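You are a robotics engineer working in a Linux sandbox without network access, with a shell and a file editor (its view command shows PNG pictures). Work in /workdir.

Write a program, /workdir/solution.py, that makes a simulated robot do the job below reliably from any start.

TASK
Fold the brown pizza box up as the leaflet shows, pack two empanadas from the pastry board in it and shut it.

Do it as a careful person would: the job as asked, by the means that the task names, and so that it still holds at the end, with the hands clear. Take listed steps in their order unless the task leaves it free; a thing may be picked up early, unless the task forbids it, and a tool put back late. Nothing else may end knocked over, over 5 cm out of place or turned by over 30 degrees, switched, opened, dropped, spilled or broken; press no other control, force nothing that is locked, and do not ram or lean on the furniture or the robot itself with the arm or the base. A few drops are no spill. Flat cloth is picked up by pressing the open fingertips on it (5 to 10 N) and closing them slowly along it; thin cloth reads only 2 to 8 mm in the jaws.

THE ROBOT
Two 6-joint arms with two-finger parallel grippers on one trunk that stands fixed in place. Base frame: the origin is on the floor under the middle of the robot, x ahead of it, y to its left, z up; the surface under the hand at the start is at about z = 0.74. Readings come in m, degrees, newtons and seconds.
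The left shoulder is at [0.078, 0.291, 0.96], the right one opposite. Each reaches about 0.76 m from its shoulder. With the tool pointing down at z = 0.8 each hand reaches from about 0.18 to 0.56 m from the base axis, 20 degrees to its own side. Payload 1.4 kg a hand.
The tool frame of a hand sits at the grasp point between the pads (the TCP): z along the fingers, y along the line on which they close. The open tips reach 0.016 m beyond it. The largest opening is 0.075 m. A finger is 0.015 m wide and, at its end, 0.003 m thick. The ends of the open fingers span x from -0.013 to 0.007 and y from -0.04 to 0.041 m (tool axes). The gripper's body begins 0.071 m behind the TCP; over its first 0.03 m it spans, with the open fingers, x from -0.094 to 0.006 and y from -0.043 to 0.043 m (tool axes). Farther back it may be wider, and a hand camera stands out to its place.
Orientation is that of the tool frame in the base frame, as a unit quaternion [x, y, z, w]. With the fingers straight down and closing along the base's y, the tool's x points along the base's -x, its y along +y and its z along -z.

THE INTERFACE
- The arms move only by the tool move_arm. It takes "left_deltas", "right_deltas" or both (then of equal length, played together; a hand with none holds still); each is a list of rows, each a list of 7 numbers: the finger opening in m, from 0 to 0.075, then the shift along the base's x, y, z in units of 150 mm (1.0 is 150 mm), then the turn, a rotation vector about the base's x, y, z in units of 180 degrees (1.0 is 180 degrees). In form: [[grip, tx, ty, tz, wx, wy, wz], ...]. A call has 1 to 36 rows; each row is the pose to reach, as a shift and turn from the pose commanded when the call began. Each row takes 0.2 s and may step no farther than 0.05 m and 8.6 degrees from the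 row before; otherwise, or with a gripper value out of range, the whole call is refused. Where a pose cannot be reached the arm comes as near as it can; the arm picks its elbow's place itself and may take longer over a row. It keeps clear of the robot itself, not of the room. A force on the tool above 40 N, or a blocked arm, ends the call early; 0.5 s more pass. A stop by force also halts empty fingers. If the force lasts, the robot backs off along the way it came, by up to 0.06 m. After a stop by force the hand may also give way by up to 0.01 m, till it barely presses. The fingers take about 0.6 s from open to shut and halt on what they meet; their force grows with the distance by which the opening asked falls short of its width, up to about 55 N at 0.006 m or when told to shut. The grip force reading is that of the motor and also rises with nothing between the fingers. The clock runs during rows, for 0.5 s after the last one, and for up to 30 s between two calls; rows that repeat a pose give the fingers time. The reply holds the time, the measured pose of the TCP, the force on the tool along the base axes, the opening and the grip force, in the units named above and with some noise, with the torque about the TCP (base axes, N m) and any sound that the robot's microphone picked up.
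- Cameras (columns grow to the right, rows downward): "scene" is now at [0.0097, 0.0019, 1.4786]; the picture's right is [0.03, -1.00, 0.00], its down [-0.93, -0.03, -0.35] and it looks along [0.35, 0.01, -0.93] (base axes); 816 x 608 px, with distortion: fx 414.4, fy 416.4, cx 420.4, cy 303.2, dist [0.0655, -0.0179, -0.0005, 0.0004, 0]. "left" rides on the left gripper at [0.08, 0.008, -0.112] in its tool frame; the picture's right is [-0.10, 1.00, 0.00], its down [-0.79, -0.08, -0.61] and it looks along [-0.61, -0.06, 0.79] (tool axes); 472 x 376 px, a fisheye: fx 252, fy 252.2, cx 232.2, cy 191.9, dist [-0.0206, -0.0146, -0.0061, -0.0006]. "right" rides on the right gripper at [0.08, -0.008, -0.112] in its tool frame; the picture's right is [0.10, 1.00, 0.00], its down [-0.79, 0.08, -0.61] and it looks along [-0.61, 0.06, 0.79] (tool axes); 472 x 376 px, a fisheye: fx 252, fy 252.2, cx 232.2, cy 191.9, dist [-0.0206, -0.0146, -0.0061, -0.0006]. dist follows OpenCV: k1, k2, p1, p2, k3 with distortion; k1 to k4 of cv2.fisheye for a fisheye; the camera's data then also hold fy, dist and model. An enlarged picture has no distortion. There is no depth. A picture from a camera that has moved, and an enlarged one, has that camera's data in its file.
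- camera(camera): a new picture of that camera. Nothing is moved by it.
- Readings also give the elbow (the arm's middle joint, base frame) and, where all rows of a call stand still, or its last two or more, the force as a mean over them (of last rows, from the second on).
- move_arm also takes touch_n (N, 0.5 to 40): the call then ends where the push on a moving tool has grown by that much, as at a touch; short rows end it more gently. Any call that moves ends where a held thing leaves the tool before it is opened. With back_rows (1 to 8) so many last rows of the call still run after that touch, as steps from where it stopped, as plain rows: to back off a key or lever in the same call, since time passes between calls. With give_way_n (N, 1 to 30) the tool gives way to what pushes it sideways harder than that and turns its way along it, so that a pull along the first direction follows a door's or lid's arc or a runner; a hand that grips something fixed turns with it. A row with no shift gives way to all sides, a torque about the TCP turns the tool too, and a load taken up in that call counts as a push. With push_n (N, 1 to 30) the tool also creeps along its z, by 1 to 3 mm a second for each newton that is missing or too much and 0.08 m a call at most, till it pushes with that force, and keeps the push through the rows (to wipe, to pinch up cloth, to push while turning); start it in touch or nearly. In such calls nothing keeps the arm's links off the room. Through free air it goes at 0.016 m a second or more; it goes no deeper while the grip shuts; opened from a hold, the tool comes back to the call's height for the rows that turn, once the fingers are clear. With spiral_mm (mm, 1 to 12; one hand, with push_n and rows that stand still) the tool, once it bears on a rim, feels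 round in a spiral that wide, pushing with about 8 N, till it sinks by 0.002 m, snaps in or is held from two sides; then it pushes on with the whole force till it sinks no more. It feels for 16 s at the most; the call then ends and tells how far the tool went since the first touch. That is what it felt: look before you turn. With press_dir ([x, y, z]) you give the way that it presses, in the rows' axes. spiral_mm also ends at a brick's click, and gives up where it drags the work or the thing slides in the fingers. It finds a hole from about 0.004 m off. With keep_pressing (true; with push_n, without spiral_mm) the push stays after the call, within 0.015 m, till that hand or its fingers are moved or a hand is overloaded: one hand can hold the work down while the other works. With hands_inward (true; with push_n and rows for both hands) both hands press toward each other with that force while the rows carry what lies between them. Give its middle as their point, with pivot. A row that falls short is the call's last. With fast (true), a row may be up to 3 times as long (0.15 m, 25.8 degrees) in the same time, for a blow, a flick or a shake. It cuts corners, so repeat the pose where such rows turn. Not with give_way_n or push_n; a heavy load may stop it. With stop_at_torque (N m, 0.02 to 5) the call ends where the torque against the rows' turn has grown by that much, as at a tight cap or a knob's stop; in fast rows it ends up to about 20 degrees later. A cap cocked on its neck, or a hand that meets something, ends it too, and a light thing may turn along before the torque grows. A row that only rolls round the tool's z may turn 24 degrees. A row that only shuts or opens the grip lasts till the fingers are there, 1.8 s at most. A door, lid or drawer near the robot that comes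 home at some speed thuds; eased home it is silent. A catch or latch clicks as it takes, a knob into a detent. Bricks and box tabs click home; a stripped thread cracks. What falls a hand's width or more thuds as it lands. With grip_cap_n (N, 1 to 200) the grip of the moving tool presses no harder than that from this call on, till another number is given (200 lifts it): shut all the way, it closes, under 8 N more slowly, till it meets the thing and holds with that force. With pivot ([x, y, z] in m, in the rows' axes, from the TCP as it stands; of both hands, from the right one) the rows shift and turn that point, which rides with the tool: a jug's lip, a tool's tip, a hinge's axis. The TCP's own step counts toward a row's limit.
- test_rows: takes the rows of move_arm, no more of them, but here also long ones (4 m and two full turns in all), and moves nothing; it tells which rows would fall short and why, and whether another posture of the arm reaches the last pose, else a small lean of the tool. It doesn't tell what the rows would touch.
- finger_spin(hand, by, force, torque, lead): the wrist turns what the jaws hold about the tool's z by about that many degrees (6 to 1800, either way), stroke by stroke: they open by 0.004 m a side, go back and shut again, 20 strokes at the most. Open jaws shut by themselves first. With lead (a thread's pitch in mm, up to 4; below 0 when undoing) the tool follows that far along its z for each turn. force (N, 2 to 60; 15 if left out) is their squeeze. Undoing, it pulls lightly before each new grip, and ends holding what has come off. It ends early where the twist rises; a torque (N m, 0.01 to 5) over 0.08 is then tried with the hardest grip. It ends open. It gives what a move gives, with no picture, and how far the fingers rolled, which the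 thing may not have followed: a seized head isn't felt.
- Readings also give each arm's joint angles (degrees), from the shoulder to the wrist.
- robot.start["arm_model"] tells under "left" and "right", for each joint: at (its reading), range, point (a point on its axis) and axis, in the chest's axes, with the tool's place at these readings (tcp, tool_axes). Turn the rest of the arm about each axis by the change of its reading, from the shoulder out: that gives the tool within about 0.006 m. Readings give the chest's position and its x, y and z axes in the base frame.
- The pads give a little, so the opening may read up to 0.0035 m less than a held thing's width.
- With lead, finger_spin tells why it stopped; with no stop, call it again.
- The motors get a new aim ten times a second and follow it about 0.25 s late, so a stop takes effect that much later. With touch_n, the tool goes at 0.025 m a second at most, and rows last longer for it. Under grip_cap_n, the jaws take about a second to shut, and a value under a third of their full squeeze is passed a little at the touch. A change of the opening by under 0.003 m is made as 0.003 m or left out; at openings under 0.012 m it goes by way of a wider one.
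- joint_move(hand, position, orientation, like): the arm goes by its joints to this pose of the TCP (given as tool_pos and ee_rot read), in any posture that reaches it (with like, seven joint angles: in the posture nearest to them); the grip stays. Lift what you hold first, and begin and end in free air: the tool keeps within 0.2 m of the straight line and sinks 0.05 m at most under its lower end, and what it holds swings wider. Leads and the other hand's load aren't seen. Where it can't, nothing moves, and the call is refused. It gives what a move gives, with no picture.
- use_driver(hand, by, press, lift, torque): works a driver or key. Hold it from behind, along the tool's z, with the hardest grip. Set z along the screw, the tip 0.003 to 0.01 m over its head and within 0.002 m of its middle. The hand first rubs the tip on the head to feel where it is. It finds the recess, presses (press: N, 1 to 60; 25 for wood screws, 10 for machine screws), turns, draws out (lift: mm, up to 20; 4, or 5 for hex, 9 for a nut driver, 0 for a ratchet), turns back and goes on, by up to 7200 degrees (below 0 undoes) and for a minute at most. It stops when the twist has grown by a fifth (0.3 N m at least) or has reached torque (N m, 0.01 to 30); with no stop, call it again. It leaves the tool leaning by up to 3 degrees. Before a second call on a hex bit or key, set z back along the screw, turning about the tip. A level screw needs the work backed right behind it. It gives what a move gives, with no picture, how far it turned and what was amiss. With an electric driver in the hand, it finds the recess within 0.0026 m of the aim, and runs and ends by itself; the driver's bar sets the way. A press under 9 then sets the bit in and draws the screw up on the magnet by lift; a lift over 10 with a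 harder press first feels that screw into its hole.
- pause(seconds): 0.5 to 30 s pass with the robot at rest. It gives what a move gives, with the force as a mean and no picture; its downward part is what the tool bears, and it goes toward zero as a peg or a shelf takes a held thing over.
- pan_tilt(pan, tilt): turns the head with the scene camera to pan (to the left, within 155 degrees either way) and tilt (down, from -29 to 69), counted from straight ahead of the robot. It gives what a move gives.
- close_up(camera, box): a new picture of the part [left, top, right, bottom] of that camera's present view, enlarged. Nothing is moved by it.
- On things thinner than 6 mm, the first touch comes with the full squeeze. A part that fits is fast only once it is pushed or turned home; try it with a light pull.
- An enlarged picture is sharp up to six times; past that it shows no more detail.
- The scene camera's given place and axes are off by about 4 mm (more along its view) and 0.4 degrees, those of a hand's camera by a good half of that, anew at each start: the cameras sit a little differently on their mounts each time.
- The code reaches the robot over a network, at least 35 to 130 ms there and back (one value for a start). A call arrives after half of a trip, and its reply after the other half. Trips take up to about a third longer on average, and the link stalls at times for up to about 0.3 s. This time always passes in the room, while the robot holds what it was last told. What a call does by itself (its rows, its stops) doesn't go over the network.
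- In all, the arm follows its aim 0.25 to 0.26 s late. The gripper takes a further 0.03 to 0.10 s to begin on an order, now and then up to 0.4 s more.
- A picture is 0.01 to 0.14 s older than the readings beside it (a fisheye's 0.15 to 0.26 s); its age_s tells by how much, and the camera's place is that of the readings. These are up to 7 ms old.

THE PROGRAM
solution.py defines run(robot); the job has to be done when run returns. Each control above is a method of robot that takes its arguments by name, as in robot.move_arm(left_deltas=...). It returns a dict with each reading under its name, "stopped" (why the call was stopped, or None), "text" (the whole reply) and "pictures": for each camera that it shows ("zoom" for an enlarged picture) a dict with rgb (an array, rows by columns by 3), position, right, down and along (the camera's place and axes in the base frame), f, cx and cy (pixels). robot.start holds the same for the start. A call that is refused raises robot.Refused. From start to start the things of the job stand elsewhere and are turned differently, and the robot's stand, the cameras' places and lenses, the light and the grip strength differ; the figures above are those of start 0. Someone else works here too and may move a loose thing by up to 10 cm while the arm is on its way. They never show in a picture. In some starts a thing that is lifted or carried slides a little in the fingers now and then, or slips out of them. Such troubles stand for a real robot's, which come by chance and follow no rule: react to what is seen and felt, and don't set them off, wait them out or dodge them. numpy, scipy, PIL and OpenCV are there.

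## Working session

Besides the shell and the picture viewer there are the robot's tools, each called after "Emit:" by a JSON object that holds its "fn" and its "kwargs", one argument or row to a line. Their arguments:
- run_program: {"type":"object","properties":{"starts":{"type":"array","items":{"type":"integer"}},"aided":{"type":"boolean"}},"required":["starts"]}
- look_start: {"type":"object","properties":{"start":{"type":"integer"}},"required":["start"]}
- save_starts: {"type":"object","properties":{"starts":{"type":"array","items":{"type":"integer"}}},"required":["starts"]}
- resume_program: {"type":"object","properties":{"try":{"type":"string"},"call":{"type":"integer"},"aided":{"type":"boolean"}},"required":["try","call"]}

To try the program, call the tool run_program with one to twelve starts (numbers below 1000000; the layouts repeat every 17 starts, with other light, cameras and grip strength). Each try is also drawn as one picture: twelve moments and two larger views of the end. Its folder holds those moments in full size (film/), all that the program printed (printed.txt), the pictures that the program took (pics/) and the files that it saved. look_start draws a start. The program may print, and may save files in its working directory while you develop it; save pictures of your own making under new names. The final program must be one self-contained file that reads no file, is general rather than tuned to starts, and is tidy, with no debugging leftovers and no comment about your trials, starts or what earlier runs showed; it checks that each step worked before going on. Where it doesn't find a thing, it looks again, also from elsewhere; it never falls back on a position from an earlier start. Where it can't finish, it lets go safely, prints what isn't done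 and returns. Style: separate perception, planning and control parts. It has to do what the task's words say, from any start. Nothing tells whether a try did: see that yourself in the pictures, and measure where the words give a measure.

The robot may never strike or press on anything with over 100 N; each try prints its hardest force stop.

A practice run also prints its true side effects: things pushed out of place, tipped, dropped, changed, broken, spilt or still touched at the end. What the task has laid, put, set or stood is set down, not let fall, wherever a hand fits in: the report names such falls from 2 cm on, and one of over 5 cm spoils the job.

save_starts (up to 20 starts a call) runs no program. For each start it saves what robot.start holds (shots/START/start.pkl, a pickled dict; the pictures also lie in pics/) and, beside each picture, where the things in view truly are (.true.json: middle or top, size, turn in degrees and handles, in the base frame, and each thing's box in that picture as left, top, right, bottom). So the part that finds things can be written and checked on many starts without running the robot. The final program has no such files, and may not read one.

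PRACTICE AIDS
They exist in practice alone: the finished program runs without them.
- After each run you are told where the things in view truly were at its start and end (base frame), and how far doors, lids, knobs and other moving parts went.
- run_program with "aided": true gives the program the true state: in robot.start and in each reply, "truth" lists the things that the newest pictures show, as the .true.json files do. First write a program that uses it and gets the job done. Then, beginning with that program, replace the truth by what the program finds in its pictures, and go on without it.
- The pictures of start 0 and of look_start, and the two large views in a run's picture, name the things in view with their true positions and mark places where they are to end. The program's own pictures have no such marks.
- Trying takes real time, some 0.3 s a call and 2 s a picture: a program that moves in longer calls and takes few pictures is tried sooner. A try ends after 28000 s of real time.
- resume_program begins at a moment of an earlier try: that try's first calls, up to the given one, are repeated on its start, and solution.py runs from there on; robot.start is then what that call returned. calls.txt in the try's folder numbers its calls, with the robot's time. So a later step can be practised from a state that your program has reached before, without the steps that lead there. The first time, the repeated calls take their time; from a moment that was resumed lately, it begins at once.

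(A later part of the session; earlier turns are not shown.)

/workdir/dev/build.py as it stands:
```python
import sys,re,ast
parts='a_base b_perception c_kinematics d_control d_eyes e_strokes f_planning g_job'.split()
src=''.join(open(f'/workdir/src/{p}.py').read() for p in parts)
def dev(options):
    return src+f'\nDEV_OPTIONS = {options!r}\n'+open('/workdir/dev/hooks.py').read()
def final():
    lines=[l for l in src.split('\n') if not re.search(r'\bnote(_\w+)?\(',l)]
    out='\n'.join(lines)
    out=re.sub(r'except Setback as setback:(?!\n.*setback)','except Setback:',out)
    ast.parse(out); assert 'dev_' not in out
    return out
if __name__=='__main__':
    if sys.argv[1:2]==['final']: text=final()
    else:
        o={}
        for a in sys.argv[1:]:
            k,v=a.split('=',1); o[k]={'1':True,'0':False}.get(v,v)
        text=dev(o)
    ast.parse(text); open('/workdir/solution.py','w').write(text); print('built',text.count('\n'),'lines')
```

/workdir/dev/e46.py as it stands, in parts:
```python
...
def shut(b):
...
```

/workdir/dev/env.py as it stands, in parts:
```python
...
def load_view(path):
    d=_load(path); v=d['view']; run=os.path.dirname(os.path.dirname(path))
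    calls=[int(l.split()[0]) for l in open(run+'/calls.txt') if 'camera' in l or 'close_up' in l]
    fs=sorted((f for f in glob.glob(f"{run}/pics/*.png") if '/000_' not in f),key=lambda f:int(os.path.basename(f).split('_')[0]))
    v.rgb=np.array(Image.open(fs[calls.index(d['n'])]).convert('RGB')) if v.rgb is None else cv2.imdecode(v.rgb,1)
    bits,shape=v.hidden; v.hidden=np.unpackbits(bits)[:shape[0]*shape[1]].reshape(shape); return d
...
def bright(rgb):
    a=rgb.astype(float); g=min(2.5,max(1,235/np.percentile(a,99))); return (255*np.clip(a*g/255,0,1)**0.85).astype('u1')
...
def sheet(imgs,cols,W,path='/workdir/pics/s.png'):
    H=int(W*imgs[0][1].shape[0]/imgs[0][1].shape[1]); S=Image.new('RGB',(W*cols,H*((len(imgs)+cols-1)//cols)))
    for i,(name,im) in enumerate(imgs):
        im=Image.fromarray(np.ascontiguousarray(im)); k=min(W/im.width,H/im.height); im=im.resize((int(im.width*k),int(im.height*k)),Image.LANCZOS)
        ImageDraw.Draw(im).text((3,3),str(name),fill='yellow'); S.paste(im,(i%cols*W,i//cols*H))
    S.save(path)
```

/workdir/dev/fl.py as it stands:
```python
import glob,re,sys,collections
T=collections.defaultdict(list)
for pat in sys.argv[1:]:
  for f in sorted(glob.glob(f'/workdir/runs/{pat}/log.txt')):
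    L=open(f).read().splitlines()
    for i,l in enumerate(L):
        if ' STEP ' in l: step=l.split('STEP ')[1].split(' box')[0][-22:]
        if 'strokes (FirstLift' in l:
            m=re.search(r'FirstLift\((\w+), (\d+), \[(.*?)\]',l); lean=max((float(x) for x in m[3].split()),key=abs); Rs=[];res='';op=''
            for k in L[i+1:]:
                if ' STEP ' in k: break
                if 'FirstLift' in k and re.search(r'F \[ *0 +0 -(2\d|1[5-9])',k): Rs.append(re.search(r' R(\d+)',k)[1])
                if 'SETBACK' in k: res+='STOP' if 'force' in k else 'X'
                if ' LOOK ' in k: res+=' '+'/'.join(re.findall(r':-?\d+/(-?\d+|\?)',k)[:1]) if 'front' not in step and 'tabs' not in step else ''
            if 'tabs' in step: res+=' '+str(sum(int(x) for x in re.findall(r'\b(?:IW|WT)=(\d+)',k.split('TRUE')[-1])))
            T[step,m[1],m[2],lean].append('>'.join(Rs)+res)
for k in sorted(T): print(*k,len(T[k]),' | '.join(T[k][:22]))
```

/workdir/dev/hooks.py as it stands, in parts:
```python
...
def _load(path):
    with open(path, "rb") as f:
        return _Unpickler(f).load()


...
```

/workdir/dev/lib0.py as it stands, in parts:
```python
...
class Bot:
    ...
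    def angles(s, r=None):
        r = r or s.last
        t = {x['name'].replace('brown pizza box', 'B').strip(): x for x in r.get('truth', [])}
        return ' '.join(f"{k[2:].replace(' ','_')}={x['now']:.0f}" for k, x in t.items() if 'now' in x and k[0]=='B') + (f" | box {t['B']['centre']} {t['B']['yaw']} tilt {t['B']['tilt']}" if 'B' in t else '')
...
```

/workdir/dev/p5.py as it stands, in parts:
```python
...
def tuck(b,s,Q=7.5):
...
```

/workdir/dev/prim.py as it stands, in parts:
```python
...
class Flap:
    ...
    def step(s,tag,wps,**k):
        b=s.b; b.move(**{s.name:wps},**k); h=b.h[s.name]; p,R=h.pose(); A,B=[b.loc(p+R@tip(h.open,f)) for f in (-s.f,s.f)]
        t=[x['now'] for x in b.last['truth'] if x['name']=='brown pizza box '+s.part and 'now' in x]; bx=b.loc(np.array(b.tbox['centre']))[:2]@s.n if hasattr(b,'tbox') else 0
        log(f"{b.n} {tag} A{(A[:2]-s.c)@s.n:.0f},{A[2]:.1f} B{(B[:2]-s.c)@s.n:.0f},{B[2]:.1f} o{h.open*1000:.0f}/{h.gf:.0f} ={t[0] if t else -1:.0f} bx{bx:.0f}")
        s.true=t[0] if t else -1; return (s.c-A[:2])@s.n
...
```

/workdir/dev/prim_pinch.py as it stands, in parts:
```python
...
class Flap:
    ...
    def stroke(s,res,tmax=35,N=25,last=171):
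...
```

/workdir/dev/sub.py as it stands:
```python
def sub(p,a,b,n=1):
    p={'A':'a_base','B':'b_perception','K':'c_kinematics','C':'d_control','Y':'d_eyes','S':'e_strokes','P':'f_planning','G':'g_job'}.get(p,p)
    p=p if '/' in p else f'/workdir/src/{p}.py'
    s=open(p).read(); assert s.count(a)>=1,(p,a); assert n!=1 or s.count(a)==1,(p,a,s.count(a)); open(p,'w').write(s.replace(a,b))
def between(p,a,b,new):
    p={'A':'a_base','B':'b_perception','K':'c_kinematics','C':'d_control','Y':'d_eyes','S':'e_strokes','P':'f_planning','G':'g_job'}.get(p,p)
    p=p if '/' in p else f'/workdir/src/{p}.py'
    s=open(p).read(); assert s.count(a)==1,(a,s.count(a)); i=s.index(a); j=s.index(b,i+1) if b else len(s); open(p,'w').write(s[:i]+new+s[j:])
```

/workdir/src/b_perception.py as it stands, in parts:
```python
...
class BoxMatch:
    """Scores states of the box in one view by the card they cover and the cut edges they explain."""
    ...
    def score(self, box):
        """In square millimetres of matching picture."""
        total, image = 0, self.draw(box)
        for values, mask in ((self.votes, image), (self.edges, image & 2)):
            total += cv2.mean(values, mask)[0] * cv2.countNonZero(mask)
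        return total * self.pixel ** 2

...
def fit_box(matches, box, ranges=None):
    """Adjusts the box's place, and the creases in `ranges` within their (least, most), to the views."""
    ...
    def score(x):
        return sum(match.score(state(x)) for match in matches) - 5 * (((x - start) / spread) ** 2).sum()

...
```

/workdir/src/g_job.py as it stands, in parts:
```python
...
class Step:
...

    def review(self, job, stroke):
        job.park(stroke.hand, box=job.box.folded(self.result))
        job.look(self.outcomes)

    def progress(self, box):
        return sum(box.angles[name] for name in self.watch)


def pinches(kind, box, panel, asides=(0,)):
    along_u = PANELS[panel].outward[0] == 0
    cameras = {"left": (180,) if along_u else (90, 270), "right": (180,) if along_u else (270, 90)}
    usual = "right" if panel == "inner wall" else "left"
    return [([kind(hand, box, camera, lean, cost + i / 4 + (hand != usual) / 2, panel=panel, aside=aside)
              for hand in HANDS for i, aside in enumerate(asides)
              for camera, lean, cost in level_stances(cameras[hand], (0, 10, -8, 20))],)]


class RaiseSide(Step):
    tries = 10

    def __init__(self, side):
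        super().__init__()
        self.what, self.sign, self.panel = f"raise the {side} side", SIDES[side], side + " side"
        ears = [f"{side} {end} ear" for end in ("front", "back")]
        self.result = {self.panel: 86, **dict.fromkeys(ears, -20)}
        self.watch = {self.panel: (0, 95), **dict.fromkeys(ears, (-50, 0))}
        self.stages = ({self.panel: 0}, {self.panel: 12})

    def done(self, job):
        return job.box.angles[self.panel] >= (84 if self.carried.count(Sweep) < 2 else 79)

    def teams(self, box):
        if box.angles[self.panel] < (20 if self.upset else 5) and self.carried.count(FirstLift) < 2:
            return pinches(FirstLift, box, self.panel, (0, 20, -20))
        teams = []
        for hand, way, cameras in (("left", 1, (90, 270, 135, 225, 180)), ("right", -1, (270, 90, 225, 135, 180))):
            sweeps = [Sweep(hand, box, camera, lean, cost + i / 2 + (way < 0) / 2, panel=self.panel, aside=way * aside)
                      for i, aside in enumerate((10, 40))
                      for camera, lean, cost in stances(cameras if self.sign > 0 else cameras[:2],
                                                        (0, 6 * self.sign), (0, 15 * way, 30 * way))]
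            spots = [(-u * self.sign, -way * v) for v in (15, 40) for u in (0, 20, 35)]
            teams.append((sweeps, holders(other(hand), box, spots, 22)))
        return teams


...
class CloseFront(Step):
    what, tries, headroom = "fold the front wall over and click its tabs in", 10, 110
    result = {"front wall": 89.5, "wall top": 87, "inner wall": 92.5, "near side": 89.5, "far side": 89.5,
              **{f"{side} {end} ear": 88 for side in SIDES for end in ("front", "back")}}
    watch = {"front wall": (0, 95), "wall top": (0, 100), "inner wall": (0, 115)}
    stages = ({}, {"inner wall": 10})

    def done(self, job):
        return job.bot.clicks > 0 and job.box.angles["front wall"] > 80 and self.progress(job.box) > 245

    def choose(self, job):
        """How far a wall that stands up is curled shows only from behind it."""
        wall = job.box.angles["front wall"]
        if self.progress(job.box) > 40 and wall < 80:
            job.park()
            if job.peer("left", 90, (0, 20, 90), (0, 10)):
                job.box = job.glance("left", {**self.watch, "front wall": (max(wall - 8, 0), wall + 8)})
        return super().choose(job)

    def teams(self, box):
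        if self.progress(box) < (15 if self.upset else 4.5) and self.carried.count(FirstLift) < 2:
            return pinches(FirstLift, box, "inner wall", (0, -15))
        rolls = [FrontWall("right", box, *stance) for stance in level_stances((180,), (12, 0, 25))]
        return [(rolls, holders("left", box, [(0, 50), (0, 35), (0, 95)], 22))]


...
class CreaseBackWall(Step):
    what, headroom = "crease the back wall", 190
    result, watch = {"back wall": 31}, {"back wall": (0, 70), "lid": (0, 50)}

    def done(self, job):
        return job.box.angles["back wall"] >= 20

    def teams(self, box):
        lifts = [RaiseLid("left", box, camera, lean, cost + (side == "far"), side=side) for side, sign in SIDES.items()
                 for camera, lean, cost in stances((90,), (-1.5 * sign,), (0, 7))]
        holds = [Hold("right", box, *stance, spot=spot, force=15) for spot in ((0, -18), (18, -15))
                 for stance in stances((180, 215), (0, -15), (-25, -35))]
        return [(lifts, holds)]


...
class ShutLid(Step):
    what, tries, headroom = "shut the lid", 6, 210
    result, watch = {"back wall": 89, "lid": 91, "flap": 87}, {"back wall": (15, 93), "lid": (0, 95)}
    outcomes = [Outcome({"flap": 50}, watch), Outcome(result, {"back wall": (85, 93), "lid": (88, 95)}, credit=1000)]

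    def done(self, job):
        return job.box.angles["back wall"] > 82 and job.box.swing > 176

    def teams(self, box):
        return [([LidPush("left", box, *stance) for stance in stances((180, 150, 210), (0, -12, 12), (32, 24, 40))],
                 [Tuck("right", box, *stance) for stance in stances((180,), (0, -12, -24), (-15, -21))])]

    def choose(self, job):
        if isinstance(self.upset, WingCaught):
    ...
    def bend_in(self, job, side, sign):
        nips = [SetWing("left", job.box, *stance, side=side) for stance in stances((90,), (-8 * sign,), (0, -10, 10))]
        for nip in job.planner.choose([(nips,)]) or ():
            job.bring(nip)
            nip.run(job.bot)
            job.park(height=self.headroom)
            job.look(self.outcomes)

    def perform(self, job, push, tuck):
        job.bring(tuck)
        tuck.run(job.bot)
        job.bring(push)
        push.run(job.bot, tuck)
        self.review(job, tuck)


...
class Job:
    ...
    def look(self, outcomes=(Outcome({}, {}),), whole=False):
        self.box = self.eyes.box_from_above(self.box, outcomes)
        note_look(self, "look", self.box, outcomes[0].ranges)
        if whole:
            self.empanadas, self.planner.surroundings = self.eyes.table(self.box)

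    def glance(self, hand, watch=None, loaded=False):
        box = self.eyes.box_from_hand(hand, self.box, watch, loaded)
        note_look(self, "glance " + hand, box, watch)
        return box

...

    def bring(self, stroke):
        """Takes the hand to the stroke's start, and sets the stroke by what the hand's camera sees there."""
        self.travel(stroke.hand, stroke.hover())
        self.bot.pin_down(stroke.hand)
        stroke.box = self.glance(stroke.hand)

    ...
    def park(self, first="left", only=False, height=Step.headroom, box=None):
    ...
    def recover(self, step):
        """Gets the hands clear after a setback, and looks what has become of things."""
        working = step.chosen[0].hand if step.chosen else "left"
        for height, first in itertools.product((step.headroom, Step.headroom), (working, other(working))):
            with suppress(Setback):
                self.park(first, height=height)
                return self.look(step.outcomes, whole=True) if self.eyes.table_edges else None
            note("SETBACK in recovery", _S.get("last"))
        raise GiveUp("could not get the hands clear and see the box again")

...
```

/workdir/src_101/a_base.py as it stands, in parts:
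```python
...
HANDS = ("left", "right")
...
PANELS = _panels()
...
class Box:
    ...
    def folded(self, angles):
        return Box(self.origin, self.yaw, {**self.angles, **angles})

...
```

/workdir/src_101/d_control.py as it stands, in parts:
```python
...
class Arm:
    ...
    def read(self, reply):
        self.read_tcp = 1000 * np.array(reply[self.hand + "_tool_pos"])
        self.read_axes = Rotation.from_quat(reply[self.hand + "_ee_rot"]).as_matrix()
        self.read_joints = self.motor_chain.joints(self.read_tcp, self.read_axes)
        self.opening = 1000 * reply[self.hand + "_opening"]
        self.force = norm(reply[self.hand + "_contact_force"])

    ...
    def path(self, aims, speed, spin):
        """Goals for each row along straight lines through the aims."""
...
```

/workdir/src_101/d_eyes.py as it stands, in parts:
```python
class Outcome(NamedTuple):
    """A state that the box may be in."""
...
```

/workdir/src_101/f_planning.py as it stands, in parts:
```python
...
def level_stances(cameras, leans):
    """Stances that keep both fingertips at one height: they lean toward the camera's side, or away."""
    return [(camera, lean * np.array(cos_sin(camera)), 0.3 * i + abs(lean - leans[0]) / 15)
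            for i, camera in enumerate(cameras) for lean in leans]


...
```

```bash
cd /workdir; python3 dev/fl.py '09[5-9]*' '10*' | grep tabs | cut -c1-700; cat dev/dry2.py | head -70
```

```text
 and click its tabs in left 180 -20.0 4 21>27 7 | 21X 8 | 21>17 9 | 20>16 3
 and click its tabs in left 180 -10.0 19 23>18 3 | 23>18 3 | 23>13 0 | 22>15 2 | 22>14 2 | 22>19 4 | 23>24 5 | 24>18 0 | 23>14 4 | 22>16 4 | 21>18 4 | 23>15 0 | 23>18 2 | 22>21 0 | 22>18 0 | 22>16 0 | 23>17 0 | 24>18 3 | 23>19 0
 and click its tabs in left 180 -0.0 34 22>18 0 | 22>17 0 | 22>15 2 | 19>18 2 | 22>16 0 | 21>17 0 | 21>17 0 | 23>8 2 | 23>17 3 | 22>17 4 | 23>19 0 | 23>20 0 | 22>16 0 | 20>15 1 | 21>18 1 | 24>21 3 | 21>15 3 | 21>20 3 | 22>15 0 | 22>17 3 | 23>19 1 | 23>24 3
 and click its tabs in left 180 8.0 6 22>17 4 | 21>15 2 | 22>17 1 | 22>18 3 | 21>24 5 | 21>13 1
 and click its tabs in right 180 -20.0 12 29>28 8 | 30>25 14 | 29>26 17 | 31>28 6 | 31>28 4 | 30>27 8 | 31>27 6 | 31>28 9 | 30>23 5 | 28>26 10 | 30>25 7 | 28>25 9
 and click its tabs in right 180 -10.0 18 28>26 7 | 30>27 10 | 30X 1 | 30>27 1 | 31>24 3 | 28>25 7 | 28>28 10 | 29>29 6 | 30>26 2 | 29>28 6 | 28>25 7 | 29X 2 | 29>25 1 | 29>26 8 | 30>27 4 | 27>26 9 | 29X 1 | 28>28STOP 5
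 and click its tabs in right 180 -0.0 4 29STOP 0 | 28>27 4 | 29>24 14 | 29>26 2
 and click its tabs in right 180 8.0 1 30>27 5
"""dry run: python3 dev/dry2.py START... ; perfect arms, predicted box"""
import re,sys,os,pickle,json,time,numpy as np
sys.path.insert(0,'/workdir/dev'); import build
def one(st,seed):
    rng=np.random.default_rng(1000*seed+st); k=float(seed>0)
    os.makedirs(f'/tmp/dry/{st}_{seed}',exist_ok=True); os.chdir(f'/tmp/dry/{st}_{seed}'); open('log.txt','w')
    G={'__name__':'__main__'}; exec(compile(build.dev(dict(views=False)),'solution.py','exec'),G); g=type('g',(),G)
    start=pickle.load(open(f'/workdir/shots/{st}/start.pkl','rb')); T=json.load(open(f'/workdir/shots/{st}/pics/000_scene.true.json'))['things']
    tb=[t for t in T if t['name']=='brown pizza box'][0]
    W=dict(box=g.Box((1000*tb['centre'][0],1000*tb['centre'][1],740),tb['yaw']),stroke=None,t=0,pics=0,gap=(99,0))
    W['emp']=[g.Empanada(1000*np.array(t['centre'][:2]),t['yaw']%180,754) for t in T if t['name']=='empanada']
    class Refused(Exception): pass
    class Fake:
        def __init__(s): s.start=start; s.Refused=Refused
        def __getattr__(s,name):
            def f(**k):
                bot=sys._getframe(1).f_locals['self']; r=dict(text='',stopped=None)
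                if name=='move_arm': W['t']+=0.6+0.2*len(k.get('left_deltas') or k['right_deltas'])
                r['clock']=W['t']
                for n,a in bot.arms.items():
                    l=a.motor_chain.linkage(a.goal[0]-a.offsets-a.give(a.goal[0],a.goal[2])); r[n+'_contact_force']=a.goal[2][:3]; r[n+'_tool_pos']=l.tcp/1000; r[n+'_ee_rot']=g.Rotation.from_matrix(l.axes).as_quat()
                    kind=type(W['stroke']).__name__
                    r[n+'_opening']=(a.goal[1] if a.goal[1]>=0 else {'FirstLift':63,'Fetch':44,'Place':44}.get(kind,9))/1000
                    if kind=='Curl' and a.goal[1]==50: r[n+'_opening']=(W['stroke'].inset+W['stroke'].underside(0,W['stroke'].angle+6,W['stroke'].length)[0])/1000
                if type(W['stroke']).__name__=='FrontWall' and bot.arms['right'].goal[1]<0 and bot.arms['right'].goal[2][2]<-15: r['text']='heard: click, click'
                return r
            return f
    play=g.Bot.play
    def play2(self,paths,cap=None):
        N=max(map(len,paths.values()))
        for i in range(0,N,2):
            sh=[a.shapes(*x)[1] for n,a in self.arms.items() for x in [paths[n][min(i,len(paths[n])-1)] if n in paths else a.goal]]
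            gap=sh[0].gap(sh[1]); sg=min(s.trunk_gap for s in sh)
            if gap<8 or sg<-5: G['note']('CLOSE',round(gap),round(min(sg,99)),W['stroke']); break
        return play(self,paths,cap)
    g.Bot.play=play2
    E=g.Eyes
    import glob,cv2
    whole=None
    for p in sorted(glob.glob('/workdir/runs/07[1-9]*/views/00*.pkl')+glob.glob('/workdir/runs/08[14]*/views/00*.pkl'),reverse=seed%2==1):
        if int(p.split('/')[3].split('start')[1])%17==st:
            d=G['_load'](p)
            if d['tag']=='whole':
                whole=d['view']; whole.rgb=cv2.imdecode(whole.rgb,1); bits,shape=whole.hidden; whole.hidden=np.unpackbits(bits)[:shape[0]*shape[1]].reshape(shape); W['box']=d['box']; break
    def scene(self,*a):
        if whole: return whole
        v=g.View(start['pictures']['scene']); arms=[g.Arm(h,start) for h in g.HANDS]
        v.hide([E.SHELF]+[s for a in arms for s in a.shape.solids()],3); return v
    def cp(b): return g.Box(b.origin,b.yaw,b.angles)
    def pic(x): W['pics']+=1; return x
    def fb(self,table): self.table_edges=g.find_table_edges(scene(self),W['box']); return pic(cp(W['box']))
    E.find_blank=fb
    E.box_from_above=lambda self,*a,**k: pic(cp(W['box']))
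    E.box_from_hand=lambda self,*a,**k: pic(cp(W['box']))
    E.sight_hand=lambda self,h,box: pic([(self.bot.arms[h].joints-self.bot.arms[h].offsets,self.bot.arms[h].pose.tcp+0.01,self.bot.arms[h].pose.axes)])
    def calibrate(self,*a):
        if seed and not self.offsets.any():
            x=np.radians(rng.normal((0,-1.1,0.2,0.3,-0.5,0.8),(0.4,0.6,0.7,1.3,1.3,2.3)))
            self.goal=(self.goal[0]+x,*self.goal[1:]); self.offsets=x; self.chain.base=self.motor_chain.base+rng.normal((5,3,-1.5),(7,5,2))
        return True
    g.Arm.calibrate=calibrate
    box0=W['box']; emp0=list(W['emp'])
    def table(self,box,*a):
        if 'sur' not in W: _v=scene(self); _v.card_tan=_v.card_tan or 0.25; W['sur']=g.Surroundings(_v,box0,emp0,*self.table_edges)
        return pic((list(W['emp']),W['sur']))
    E.table=table; E.empanada_under=lambda self,h,e,*a: pic(e)
    def after(cls,fn):
        run=cls.run
        def r(self,bot,*a): W['stroke']=self; out=run(self,bot,*a); fn(self); return out
        cls.run=r
```

```bash
cd /workdir; python3 dev/fl.py '09[8-9]*' '10*' | grep -v tabs | cut -c1-420; sed -n '/^class FlapStroke/,/^class FirstLift/p' src/e_strokes.py; sed -n '/^class Stroke/,/^class Drag/p' src/e_strokes.py
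```

```text
 the lid's far wing up left 270 -0.0 8 22>12 24 | 22>19 13 | 21>13 16 | 22>16 18 | 23>20 19 | 24>19 0 | 22>18 9 | 21>17 19
 the lid's far wing up left 270 8.0 2 23>18 9 | 22>19 22
 the lid's far wing up left 90 0.0 43 22>11 19 | 22>18 7 | 21>17 11 | 20>18 22 | 24>20 19 | 20>18 20 | 23>20 17 | 21>16 18 | 22>21 6 | 22>20 17 | 23>19 12 | 23>15 22 | 22>17 10 | 21>17 26 | 22>18 4 | 24>20 11 | 22>18 4 | 22>16 16 | 21>19 15 | 21>18 10 | 20>16 19 | 20>17 12
bend the lid's flap up left 180 -10.0 1 22>25 17
bend the lid's flap up left 180 -0.0 35 24>27 20 | 21>24 18 | 23>18 18 | 23>19 16 | 21>25 12 | 21>23 28 | 22>27 19 | 23>24 18 | 24>20 14 | 23>26 19 | 23>29 19 | 20>23 19 | 23>14 16 | 23>26 19 | 23>25 18 | 24>28 19 | 22>26 2 | 23>27 18 | 21>16 19 | 21>18 7 | 21>14 16 | 23>25 20
bend the lid's flap up left 180 8.0 3 22>25 20 | 23>23 30 | 23>27 16
raise the far side left 270 -0.0 5 22>17 ? | 21>20 ? | 21>15 ? | 22>17 ? | 22>19 ?
raise the far side left 90 0.0 37 23>19 ? | 21>18 ? | 22>16 ? | 21>16 ? | 21>15 ? | 22>18 ? | 22>8 ? | 21>20 ? | 22>18 ? | 22>19 6 | 22>20 ? | 22>18 ? | 22>20 ? | 21>17 ? | 21>18 6 | 24>18 14 | 23>20 12 | 23>20 8 | 19>19 ? | 21>17 ? | 23>18 ? | 21>18 ?
raise the far side left 90 10.0 7 23>19 ? | 22>16 ? | 21>15 ? | 21>17X ? | 21>17 ? | 22>18 ? | 22>20 ?
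raise the far side left 90 20.0 2 22>17 ? | 24>19 ?
raise the near side left 90 -8.0 4 30>27 15 | 30>24 14 | 28>24 ? | 30STOP ?
raise the near side left 90 0.0 31 29>26 ? | 30>24 ? | 29>27 ? | 28>21 ? | 29>25 14 | 29>26 14 | 29>24 24 | 30>28 14 | 29>22 14 | 28>26 14 | 29>27 13 | 28>28 13 | 29>26 14 | 30>23 14 | 29>26 13 | 30>22 14 | 28>28 14 | 29>26 ? | 29>26 14 | 28>24 14 | 30>27 14 | 29>16 ?
raise the near side right 270 -20.0 1 31>23 10
raise the near side right 270 -0.0 4 29>27 ? | 29>23 ? | 29>23 ? | 30STOP ?
the lid's near wing up left 90 -8.0 4 29>26 16 | 29>24 0 | 26>26 0 | 28>26 20
the lid's near wing up left 90 0.0 32 26>26 21 | 26>21 16 | 25>21 22 | 29>25 21 | 26>25 20 | 26>21 20 | 30>27 21 | 29>27 20 | 26>25 21 | 27>24 21 | 29>28 21 | 25>27 20 | 25>26 17 | 25>25 21 | 24>24 13 | 27>24 21 | 28>27 21 | 30>25 21 | 26>26 20 | 27>26 20 | 26>23 11 | 26>22 28
class FlapStroke(Stroke):
    """A stroke across the crease of `panel`, `aside` from its middle; x counts outward from the crease."""

    def __init__(self, *stance, panel, aside):
        super().__init__(*stance)
        self.panel, self.touches = panel, (panel, "wall top") if panel == "inner wall" else (panel,)
        self.outward, self.length = PANELS[panel].outward[:2], PANELS[panel].length
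        self.crease = PANELS[panel].hinge[:2] + aside * np.abs(self.outward[::-1])
        self.slid = 0.0     # how much farther out the crease is felt than it was seen

    @property
    def angle(self):
        return max(self.box.angles[self.panel], 0)

    def across(self, x, z, force=(0, 0), **details):
        return self.at((*self.crease + self.outward * (x + self.slid), z),
                       force=(*self.outward * force[0], force[1]), **details)

    def felt(self, bot, finger=None):
        place = self.where(bot, finger)
        return (place[:2] - self.crease) @ self.outward - self.slid, place[2]


class Pinch(FlapStroke):
    """One finger presses the card `inset` behind the crease; the other one closes on the flap's edge."""

    def pressing(self, inset, z, roll, opening, rows=0, force=0, grip=None, share=0):
        """`share` is the part of the force that the outer finger bears."""
        return self.across(-inset, z, (0, -force), opening=opening, finger=-self.outward, rows=rows, grip=grip,
                           tilt=-roll * self.outward, torque=share * opening * cross(Z, (*self.outward, 0)))

    def underside(self, inset, angle, radius):
        """A point of the flap as seen from the pressing fingertip."""
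        c, s = cos_sin(angle)
        return np.array([inset + radius * c + CARD / 2 * s, radius * s - CARD / 2 * (c + 1)])

    def roll_for(self, inset, angle, overlap=0):
        """The roll at which the closing finger reaches `overlap` past the flap's edge."""
        x, z = self.underside(inset, angle, self.length)
        return np.degrees(atan2(z, x) - asin(min(1, overlap / np.hypot(x, z))))

    def opening_for(self, inset, angle, roll):
        c, s = cos_sin(roll)
        x, z = self.underside(inset, angle, np.linspace(0, self.length, 90))
        return max((x * c + z * s)[np.r_[(z * c > x * s)[:-1], True]])

    def take_bearings(self, bot, angle):
        """With the edge between the fingers: the true inset."""
        inset = bot.arms[self.hand].opening + 0.7 - self.underside(0, angle, self.length)[0]
        self.slid += inset + self.felt(bot, -self.outward)[0]
        return inset


class FirstLift(Pinch):
class Stroke:
    """What one hand does, held with its camera at a bearing from u and its top leaning toward (u, v).

    `keys` are the poses by which the planner judges it; the hand is brought to `hover` before `run`.
    """

    touches = ()        # the panels that the fingers may meet above their tips
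    at_food = False
    clearance = 0.8     # from the other panels

    def __init__(self, hand, box, camera, lean, cost, **details):
        self.hand, self.box, self.camera, self.lean, self.cost = hand, box, camera, np.array(lean, float), cost
        self.__dict__.update(details)

    @property
    def stance(self):
        return type(self), self.hand, round(self.camera / 20), *np.round(self.lean / 8)

    def hover(self):
        return self.keys()[0]

    def axes(self, tilt=(0, 0)):
        return self.box.axes @ leaning(tilt) @ leaning(self.lean) @ turn(Z, self.camera - 180) @ DOWN

    def tip(self, axes, opening, finger):
        """From the TCP to the end of the finger that lies toward `finger` (u, v), or to between the two."""
        side = 0 if finger is None else np.sign(self.box.axes[:, :2] @ finger @ axes[:, 1])
        return axes @ (TIP + side * opening / 2 * Y)

    def at(self, place, opening=0.0, finger=None, force=(0, 0, 0), rows=0, tilt=(0, 0), grip=None, folds=None,
           torque=(0, 0, 0)):
        """The aim that has that fingertip at a place on the box and pushing with `force`."""
        axes = self.axes(tilt)
        tip, force = self.tip(axes, opening, finger), self.box.axes @ force
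        return Aim(self.box.point(place) - tip, axes, opening if grip is None else grip,
                   np.r_[force, cross(tip, force) + self.box.axes @ torque], rows, folds and self.box.folded(folds))

    def bearable(self, bot, wanted):
        """As much of that downward press as the hand, which already presses a little, can keep up."""
        arm = bot.arms[self.hand]
        return np.clip(LASTING_FORCE - arm.force - arm.aim.wrench[2], wanted - 6, wanted)

    def where(self, bot, finger=None):
        arm = bot.arms[self.hand]
        pose = arm.pose
        return self.box.local(pose.tcp + self.tip(pose.axes, arm.opening, finger))

    def go(self, bot, *aims, **options):
        kept = bot.move({self.hand: aims}, **options)
        note_move(bot, self)
        return kept

    def rise(self, bot, by, **options):
        arm = bot.arms[self.hand]
        self.go(bot, Aim(arm.aim.tcp + arm.headroom(by) * Z, arm.aim.axes, arm.aim.opening), **options)


class Peer(Stroke):
    """Holds the hand's camera over a place."""

    def keys(self):
        return [self.at(self.place, WIDEST)]


class Hold(Stroke):
    """Presses the box down at a spot with the shut fingers."""

    clearance = 4

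    def hover(self):
        return self.at((*self.spot, 80))

    def keys(self):
        return [self.at((*self.spot, CARD), force=(0, 0, -self.force), rows=3)]

    def run(self, bot):
        self.go(bot, self.at((*self.spot, 11)), self.at((*self.spot, CARD), rows=2), *self.keys())


class Drag(Stroke):
```

```bash
cd /workdir; cp -r src src_103; cat > /tmp/e1.py <<'EOF'
exec(open('/workdir/dev/sub.py').read())
sub('G','''    @property
    def outcomes(self):
        return [Outcome({}, self.watch), Outcome(self.result, self.watch)]''','''    def outcomes(self, box):
        return [Outcome({}, self.watch), Outcome(self.result, self.watch)]''')
sub('G','''        job.park(stroke.hand, box=job.box.folded(self.result))
        job.look(self.outcomes)''','''        job.park(stroke.hand, box=job.box.folded(self.result))
        job.look(self.outcomes(job.box))''')
between('G','def pinches(','class RaiseSide','''def pinches(kind, box, panel, asides, hands=HANDS, leans=(0, 10, -8, 20)):
    along_u = PANELS[panel].outward[0] == 0
    cameras = {"left": (180,) if along_u else (90, 270), "right": (180,) if along_u else (270, 90)}
    return [([kind(hand, box, camera, lean, cost + i / 4 + (hand != hands[0]) / 2, panel=panel, aside=aside)
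              for hand in hands for i, aside in enumerate(asides)
              for camera, lean, cost in level_stances(cameras[hand], leans)],)]


''')
sub('G','''"fold the front wall over and click its tabs in", 10, 110''','''"fold the front wall over and click its tabs in", 14, 110''')
sub('G','''        return job.bot.clicks > 0 and job.box.angles["front wall"] > 80 and self.progress(job.box) > 245''',
'''        """Without a click, the wall has to stay doubled and upright after it has been pressed home twice."""
        wall = job.box.angles["front wall"]
        seated = job.bot.clicks > 0 or (self.carried.count(FrontWall) >= 2 and wall > 85)
        return seated and wall > 80 and self.progress(job.box) > 245''')
sub('G','''pinches(FirstLift, box, "inner wall", (0, -15))''','''pinches(FirstLift, box, "inner wall", (0, -15), ("right",), (20, 27, 10, 0))''')
sub('G','''    def review(self, job, stroke):
        """Seen from the head, the far wing''','''    def outcomes(self, box):
        """Seen from the head, the flap looks alike at two angles; but one stroke bends it only so far."""
        if self.panel != "flap":
            return super().outcomes(box)
        likely = np.clip(1.5 * box.angles["flap"] + 4, 18, 90)
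        ranges = {"flap": (0, likely + 6)}
        return [Outcome({}, ranges), Outcome({"flap": likely}, ranges)]

    def review(self, job, stroke):
        """Seen from the head, the far wing''')
sub('G','''{"back wall": 31}''','''{"back wall": 34}''')
sub('G','''    outcomes = [Outcome({"flap": 50}, watch), Outcome(result, {"back wall": (85, 93), "lid": (88, 95)}, credit=1000)]

''','''
    def outcomes(self, box):
        """The lid is open as it was, sprung back, lying on its flap, or shut."""
        wide = {"back wall": (15, 65), "lid": (0, 95)}
        return [Outcome({"flap": 50}, wide), Outcome({"back wall": 50, "lid": 45, "flap": 50}, wide),
                Outcome({"back wall": 85, "lid": 70, "flap": 50}, {"back wall": (65, 93), "lid": (55, 95)}),
                Outcome(self.result, {"back wall": (85, 93), "lid": (88, 95)}, credit=1000)]

''')
sub('G','''            job.park(height=self.headroom)
            job.look(self.outcomes)''','''            job.park(height=self.headroom)
            job.look(self.outcomes(job.box))''')
sub('G','''        job.bring(push)
''','''        job.bring(push, tuck.box)
''')
sub('G','''    def bring(self, stroke):
        """Takes the hand to the stroke's start, and sets the stroke by what the hand's camera sees there."""''','''    def bring(self, stroke, box=None):
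        """Takes the hand to the stroke's start, and sets the stroke by that box or by what the hand's camera sees."""''')
sub('G','''stroke.box = self.glance(stroke.hand)''','''stroke.box = box or self.glance(stroke.hand)''')
sub('G','''self.look(step.outcomes, whole=True)''','''self.look(step.outcomes(self.box), whole=True)''')
EOF
python3 /tmp/e1.py; grep -n "outcomes" src/*.py dev/hooks.py dev/dry2.py | cut -c1-160; grep -n "HANDS =" src/a_base.py; tail -30 dev/dry2.py
```

```text
src/d_eyes.py:71:    def box_from_above(self, box, outcomes):
src/d_eyes.py:73:            view = self.around(*(box.folded(outcome.angles) for outcome in outcomes))
src/d_eyes.py:75:            note_view(self, "scene", view, box, outcomes[0].ranges, outcomes[-1].angles)
src/d_eyes.py:76:            fits = [(fit_box([match], box.folded(angles), ranges), credit) for angles, ranges, credit in outcomes]
src/g_job.py:25:    def outcomes(self, box):
src/g_job.py:46:        job.look(self.outcomes(job.box))
src/g_job.py:175:    def outcomes(self, box):
src/g_job.py:178:            return super().outcomes(box)
src/g_job.py:294:    def outcomes(self, box):
src/g_job.py:320:            job.look(self.outcomes(job.box))
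src/g_job.py:417:    def look(self, outcomes=(Outcome({}, {}),), whole=False):
src/g_job.py:418:        self.box = self.eyes.box_from_above(self.box, outcomes)
src/g_job.py:419:        note_look(self, "look", self.box, outcomes[0].ranges)
src/g_job.py:540:                return self.look(step.outcomes(self.box), whole=True) if self.eyes.table_edges else None
26:HANDS = ("left", "right")
    g.Arm.calibrate=calibrate
    box0=W['box']; emp0=list(W['emp'])
    def table(self,box,*a):
        if 'sur' not in W: _v=scene(self); _v.card_tan=_v.card_tan or 0.25; W['sur']=g.Surroundings(_v,box0,emp0,*self.table_edges)
        return pic((list(W['emp']),W['sur']))
    E.table=table; E.empanada_under=lambda self,h,e,*a: pic(e)
    def after(cls,fn):
        run=cls.run
        def r(self,bot,*a): W['stroke']=self; out=run(self,bot,*a); fn(self); return out
        cls.run=r
    def fold(d): W['box']=W['box'].folded(d).placed(*W['box'].place+k*rng.normal(0,(2.5,3,0.8)))
    after(g.FirstLift,lambda s: fold({s.panel:18 if 'wall' not in s.panel and 'side' not in s.panel else 10}))
    after(g.Curl,lambda s: fold({s.panel:90 if s.panel!='flap' and s.angle>22 else s.angle*1.3+5}))
    after(g.Sweep,lambda s: fold({s.panel:86,**{e:-20 for e in s.touches[1:]}}))
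    after(g.EarFold,lambda s: fold({s.ear:87,s.side:76}))
    after(g.Straighten,lambda s: fold({s.panel:86}))
    after(g.FrontWall,lambda s: fold(g.CloseFront.result))
    after(g.RaiseLid,lambda s: fold({'back wall':31}))
    def moved(s): W['box']=W['box'].placed(*s.way[-1].place+k*rng.normal(0,(4,4,1.5)))
    after(g.Drag,moved); after(g.Tow,moved)
    after(g.Fetch,lambda s: W.update(emp=[e for e in W['emp'] if e is not s.empanada]))
    def raked(s): s.empanada.middle=s.empanada.middle+s.way*np.array(g.cos_sin(s.camera))
    after(g.Rake,raked)
    after(g.Place,lambda s: W['emp'].append(g.Empanada(s.box.point((*s.spot,0))[:2],s.box.yaw+90,743)))
    after(g.LidPush,lambda s: fold(g.ShutLid.result))
    t0=time.time(); G['run'](Fake()); log=open('log.txt').read().split('\n')
    print('start',st,seed,f"moves {sum('relocation' in l for l in log)}",'whole' if whole else 'startpic',f"calls {G['_S']['n']} pics {W['pics']} robot {W['t']:.0f}s cpu {time.time()-t0:.0f}s")
    for l in log:
        if any(k in l for k in ('SETBACK','CLOSE','route','Error','GAVE')+(('relocation','cpu') if os.environ.get('V') else ())): print('   ',re.sub(r'\((Drag|Tow).*\) \[',r'\1 [',l)[:130])
for st in sys.argv[1:]: one(int(st.split(':')[0]),int((st+':0').split(':')[1]))
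```

```bash
cd /workdir; grep -n "def note_view" -A14 dev/hooks.py; grep -n "def _true_box\|def _truth\|def true_" -A16 dev/hooks.py | head -50; (python3 dev/dry2.py 0:1 1:1 2:1 3:1 4:1 5:1 6:1 7:1 8:1 > /tmp/d1.txt 2>&1 &) 
```

```text
119:def note_view(eyes, tag, view, box, watch=None, guess=None):
120-    if DEV["views"]:
121-        v = copy.copy(view)
122-        v.rgb, v.hidden = cv2.imencode('.png', view.rgb, [cv2.IMWRITE_PNG_COMPRESSION, 1])[1], (np.packbits(view.hidden), view.hidden.shape)
123-        _os.makedirs("views", exist_ok=True)
124-        _dump(dict(tag=tag, view=v, box=box, watch=watch, guess=guess, truth=dict(_S["truth"]), fresh=dict(_S.get("fresh", {})), tbox=_S["tbox"],
125-                   things=_S["things"], n=_S["n"]), f"views/{_S['n']:03d}.pkl")
126-
127-
128-def note_tuck(stroke):
129-    job = _S.get("job")
130-    if job and DEV["views"]:
131-        note_view(job.eyes, "tuck", job.eyes.hand("right"), stroke.box.folded({"back wall": 90, "lid": 66}), {}, {})
132-
133-
```

```bash
cd /workdir; cat > /tmp/t1.py <<'EOF'
exec(open('/workdir/dev/env.py').read())
S=ShutLid()
for pat in ('103*','101*','098*'):
  for p in sorted(glob.glob(f'/workdir/runs/{pat}/views/*.pkl')):
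    if int(os.path.basename(p)[:-4])<600: continue
    d=_load(p)
    if d['tag']!='scene' or not d['guess'] or d['guess'].get('lid')!=91: continue
    d=load_view(p); box=d['box']; m=BoxMatch(d['view'],box); t=time.time()
    fits=[(fit_box([m],box.folded(a),r),c) for a,r,c in S.outcomes(box)]
    sc=[m.score(f)+c for f,c in fits]; b=int(np.argmax(sc))
    print(p.split('/')[3],d['n'],'true',[round(d['truth'].get(k,-99)) for k in ('back wall','lid','flap')],'best',b,' '.join(f"{f.angles['back wall']:.0f}/{f.angles['lid']:.0f}:{s-sc[b]:.0f}" for (f,c),s in zip(fits,sc)),f'{time.time()-t:.1f}s',flush=True)
EOF
python3 /tmp/t1.py
```

```text
103_start103 967 true [87, 95, 84] best 3 65/95:-4841 65/95:-4841 88/95:-1511 86/94:0 0.6s
103_start104 946 true [87, 95, 84] best 3 65/95:-4994 65/95:-4984 90/95:-1984 89/93:0 0.6s
103_start105 1029 true [87, 92, 87] best 3 65/95:-4878 65/95:-4888 86/95:-1811 86/94:0 0.6s
103_start106 924 true [87, 95, 84] best 3 65/95:-4898 65/95:-4898 91/95:-1669 87/92:0 0.6s
103_start107 1049 true [87, 95, 84] best 3 65/95:-4854 65/95:-4843 88/95:-1917 88/93:0 0.6s
103_start108 1037 true [87, 95, 84] best 3 65/95:-5005 65/95:-5033 90/95:-2018 87/94:0 0.6s
103_start109 1011 true [88, 95, 84] best 3 65/95:-4868 65/95:-4902 89/95:-2072 88/93:0 0.6s
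103_start110 983 true [88, 95, 85] best 3 65/95:-5005 65/95:-5005 90/95:-1795 88/94:0 0.6s
103_start112 1067 true [88, 95, 85] best 3 65/30:-2884 65/47:-3384 89/58:-1237 90/92:0 0.7s
103_start114 1025 true [50, 55, -17] best 0 63/36:0 52/48:-122 69/95:-3920 85/94:-3843 0.7s
103_start114 1055 true [50, 55, -15] best 1 48/50:-1695 54/46:0 71/95:-4517 85/94:-4329 0.7s
103_start114 1085 true [51, 56, -15] best 1 55/42:-2572 62/39:0 72/95:-4165 86/95:-3992 0.7s
103_start114 948 true [51, 56, -18] best 0 64/36:0 57/44:-238 70/95:-4202 87/95:-4075 0.6s
103_start114 977 true [50, 55, -17] best 1 33/66:-2352 61/38:0 69/95:-3478 85/94:-3365 0.7s
103_start114 995 true [50, 55, -17] best 0 64/33:0 54/46:-196 70/95:-4149 85/94:-3985 0.7s
103_start116 996 true [87, 91, 88] best 3 65/95:-5162 65/95:-5132 90/95:-2161 88/94:0 0.8s
103_start116 998 true [87, 91, 88] best 3 65/40:-4822 65/40:-4822 90/95:-2134 88/94:0 0.6s
101_start100 1043 true [87, 95, 84] best 3 65/94:-4461 65/90:-4575 87/72:-1752 86/95:0 0.6s
101_start102 1025 true [88, 95, 85] best 3 65/95:-4872 65/95:-4872 90/95:-1577 91/91:0 0.6s
101_start88 1011 true [87, 95, 84] best 3 65/95:-5225 65/95:-5239 93/95:-1152 90/92:0 0.6s
101_start89 1064 true [87, 95, 84] best 3 65/95:-3803 65/40:-4903 93/95:-1748 88/94:0 0.7s
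101_start89 1066 true [87, 95, 84] best 3 65/40:-4594 65/40:-4594 89/95:-1829 87/92:0 0.6s
101_start90 966 true [87, 93, 87] best 3 65/95:-4918 65/95:-4929 88/95:-1946 87/95:0 0.5s
101_start92 981 true [88, 95, 84] best 3 65/95:-4448 65/95:-4421 90/95:-1658 88/93:0 0.6s
101_start94 996 true [88, 95, 85] best 3 65/95:-4162 65/95:-4103 85/85:-1891 88/92:0 0.6s
101_start95 1131 true [89, 94, 86] best 3 65/42:-4130 65/46:-3769 90/56:-1800 89/95:0 0.7s
101_start97 961 true [87, 92, 87] best 3 65/95:-5053 65/95:-5056 93/95:-1347 89/90:0 0.6s
101_start98 990 true [87, 95, 84] best 3 65/95:-4880 65/95:-4869 88/95:-2027 87/94:0 0.6s
098_start70 969 true [87, 95, 84] best 3 65/95:-4823 65/95:-4823 88/95:-1977 87/95:0 0.6s
098_start72 1128 true [87, 95, 84] best 3 65/38:-3964 65/37:-4009 92/95:-1696 86/93:0 0.6s
098_start73 1094 true [88, 95, 84] best 3 65/95:-4868 65/95:-4868 88/95:-1968 88/93:0 0.6s
098_start74 1051 true [87, 93, 87] best 3 65/95:-4974 65/95:-5007 87/95:-1781 87/94:0 0.6s
098_start76 1049 true [87, 95, 84] best 3 65/95:-4992 65/95:-4992 87/95:-2075 87/94:0 0.6s
098_start78 1050 true [87, 95, 84] best 2 65/41:-1973 65/41:-1973 88/57:0 88/94:-150 0.7s
098_start78 1058 true [87, 95, 84] best 2 65/42:-1797 65/41:-1806 89/56:0 88/94:-95 0.6s
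098_start78 1074 true [87, 95, 84] best 2 65/40:-2034 65/41:-1959 88/57:0 88/94:-220 0.6s
098_start78 1083 true [87, 95, 84] best 2 65/40:-1941 65/41:-1866 88/56:0 88/94:-107 0.6s
098_start78 989 true [87, 95, 84] best 3 27/0:-8273 65/46:-1636 86/60:-136 88/94:0 0.7s
098_start78 997 true [87, 95, 84] best 3 65/46:-1686 65/41:-1841 86/60:-186 88/94:0 0.7s
098_start79 1046 true [87, 95, 84] best 3 65/95:-5233 65/95:-5233 89/95:-1781 88/94:0 0.6s
098_start80 1013 true [35, 0, 40] best 0 31/0:0 34/0:-39 68/95:-31107 85/95:-30589 0.7s
098_start80 1076 true [87, 94, 85] best 3 65/95:-4570 65/95:-4570 86/95:-1871 87/94:0 0.7s
098_start82 1052 true [88, 95, 85] best 3 65/95:-5077 65/95:-5077 90/95:-2004 88/94:0 0.6s
098_start84 982 true [88, 95, 84] best 3 65/44:-4030 65/44:-4059 88/95:-1888 88/93:0 0.7s
098_start85 1159 true [87, 95, 84] best 3 65/59:-4950 65/60:-4957 88/95:-1537 89/90:0 0.6s
```

```bash
cd /workdir; cat > /tmp/t2.py <<'EOF'
exec(open('/workdir/dev/env.py').read())
ims=[]
for p in ('098_start78/views/1050','103_start112/views/1067','103_start114/views/948'):
    d=load_view(f'/workdir/runs/{p}.pkl'); img=bright(d['view'].rgb); img[d['view'].hidden>0]=img[d['view'].hidden>0]*0.7+(0,0,60); ims.append((p,img))
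sheet(ims,3,500)
EOF
python3 /tmp/t2.py; cat /tmp/d1.txt
```

```text
(no output)
```

View /workdir/pics/s.png

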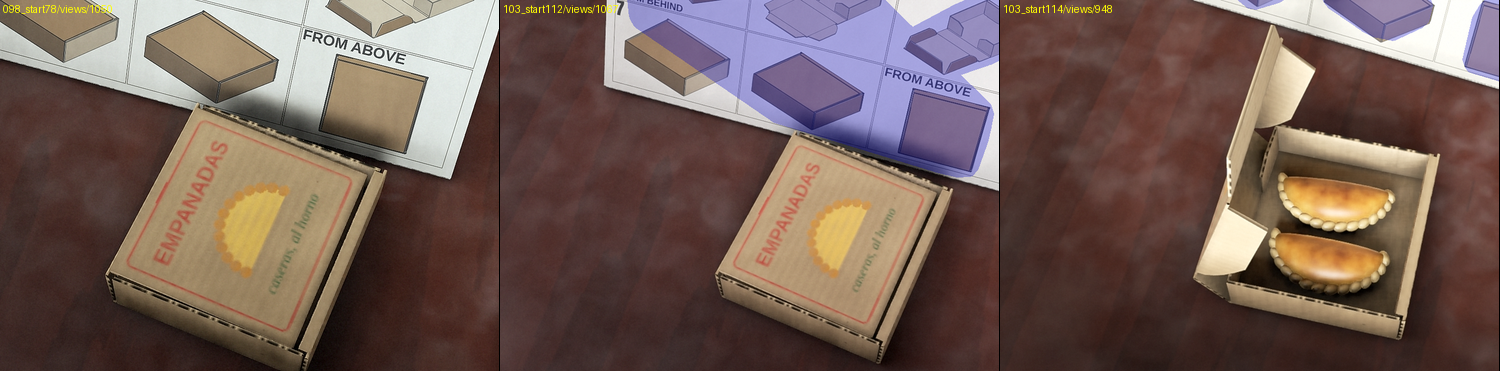

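```bash
cd /workdir; python3 dev/dry2.py 9:1 10:1 11:1 12:1 13:1 14:1 15:1 16:1 > /tmp/d2.txt 2>&1; cat /tmp/d1.txt /tmp/d2.txt
```

```text
start 0 1 moves 5 whole calls 703 pics 111 robot 924s cpu 130s
start 1 1 moves 2 whole calls 663 pics 97 robot 866s cpu 32s
start 2 1 moves 2 whole calls 663 pics 97 robot 865s cpu 31s
start 3 1 moves 2 whole calls 663 pics 97 robot 858s cpu 48s
start 4 1 moves 3 whole calls 675 pics 102 robot 879s cpu 49s
start 5 1 moves 2 whole calls 673 pics 100 robot 899s cpu 35s
start 6 1 moves 4 whole calls 687 pics 106 robot 917s cpu 33s
start 7 1 moves 4 whole calls 685 pics 107 robot 908s cpu 56s
start 8 1 moves 2 whole calls 661 pics 97 robot 878s cpu 44s
start 9 1 moves 4 whole calls 683 pics 104 robot 934s cpu 47s
start 10 1 moves 5 whole calls 697 pics 111 robot 925s cpu 78s
    93 146s CLOSE 190 -11 FirstLift(left, 90, [0. 0.])
    123 176s CLOSE 190 -11 Sweep(left, 90, [ 6. 30.])
start 11 1 moves 2 whole calls 659 pics 96 robot 852s cpu 46s
start 12 1 moves 3 startpic calls 675 pics 102 robot 879s cpu 58s
start 13 1 moves 4 startpic calls 685 pics 107 robot 904s cpu 47s
start 14 1 moves 5 startpic calls 697 pics 111 robot 930s cpu 90s
start 15 1 moves 3 whole calls 671 pics 99 robot 924s cpu 41s
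start 16 1 moves 3 whole calls 679 pics 102 robot 881s cpu 56s
```

```bash
cd /workdir; python3 dev/build.py truth=0 && tail -3 solution.py; df -h /workdir | tail -1; du -sh runs
```

```text
built 3015 lines


Job.calibrate = _dev_calibrate
/dev/vda        252G   14G   69G  17% /
12G	runs
```

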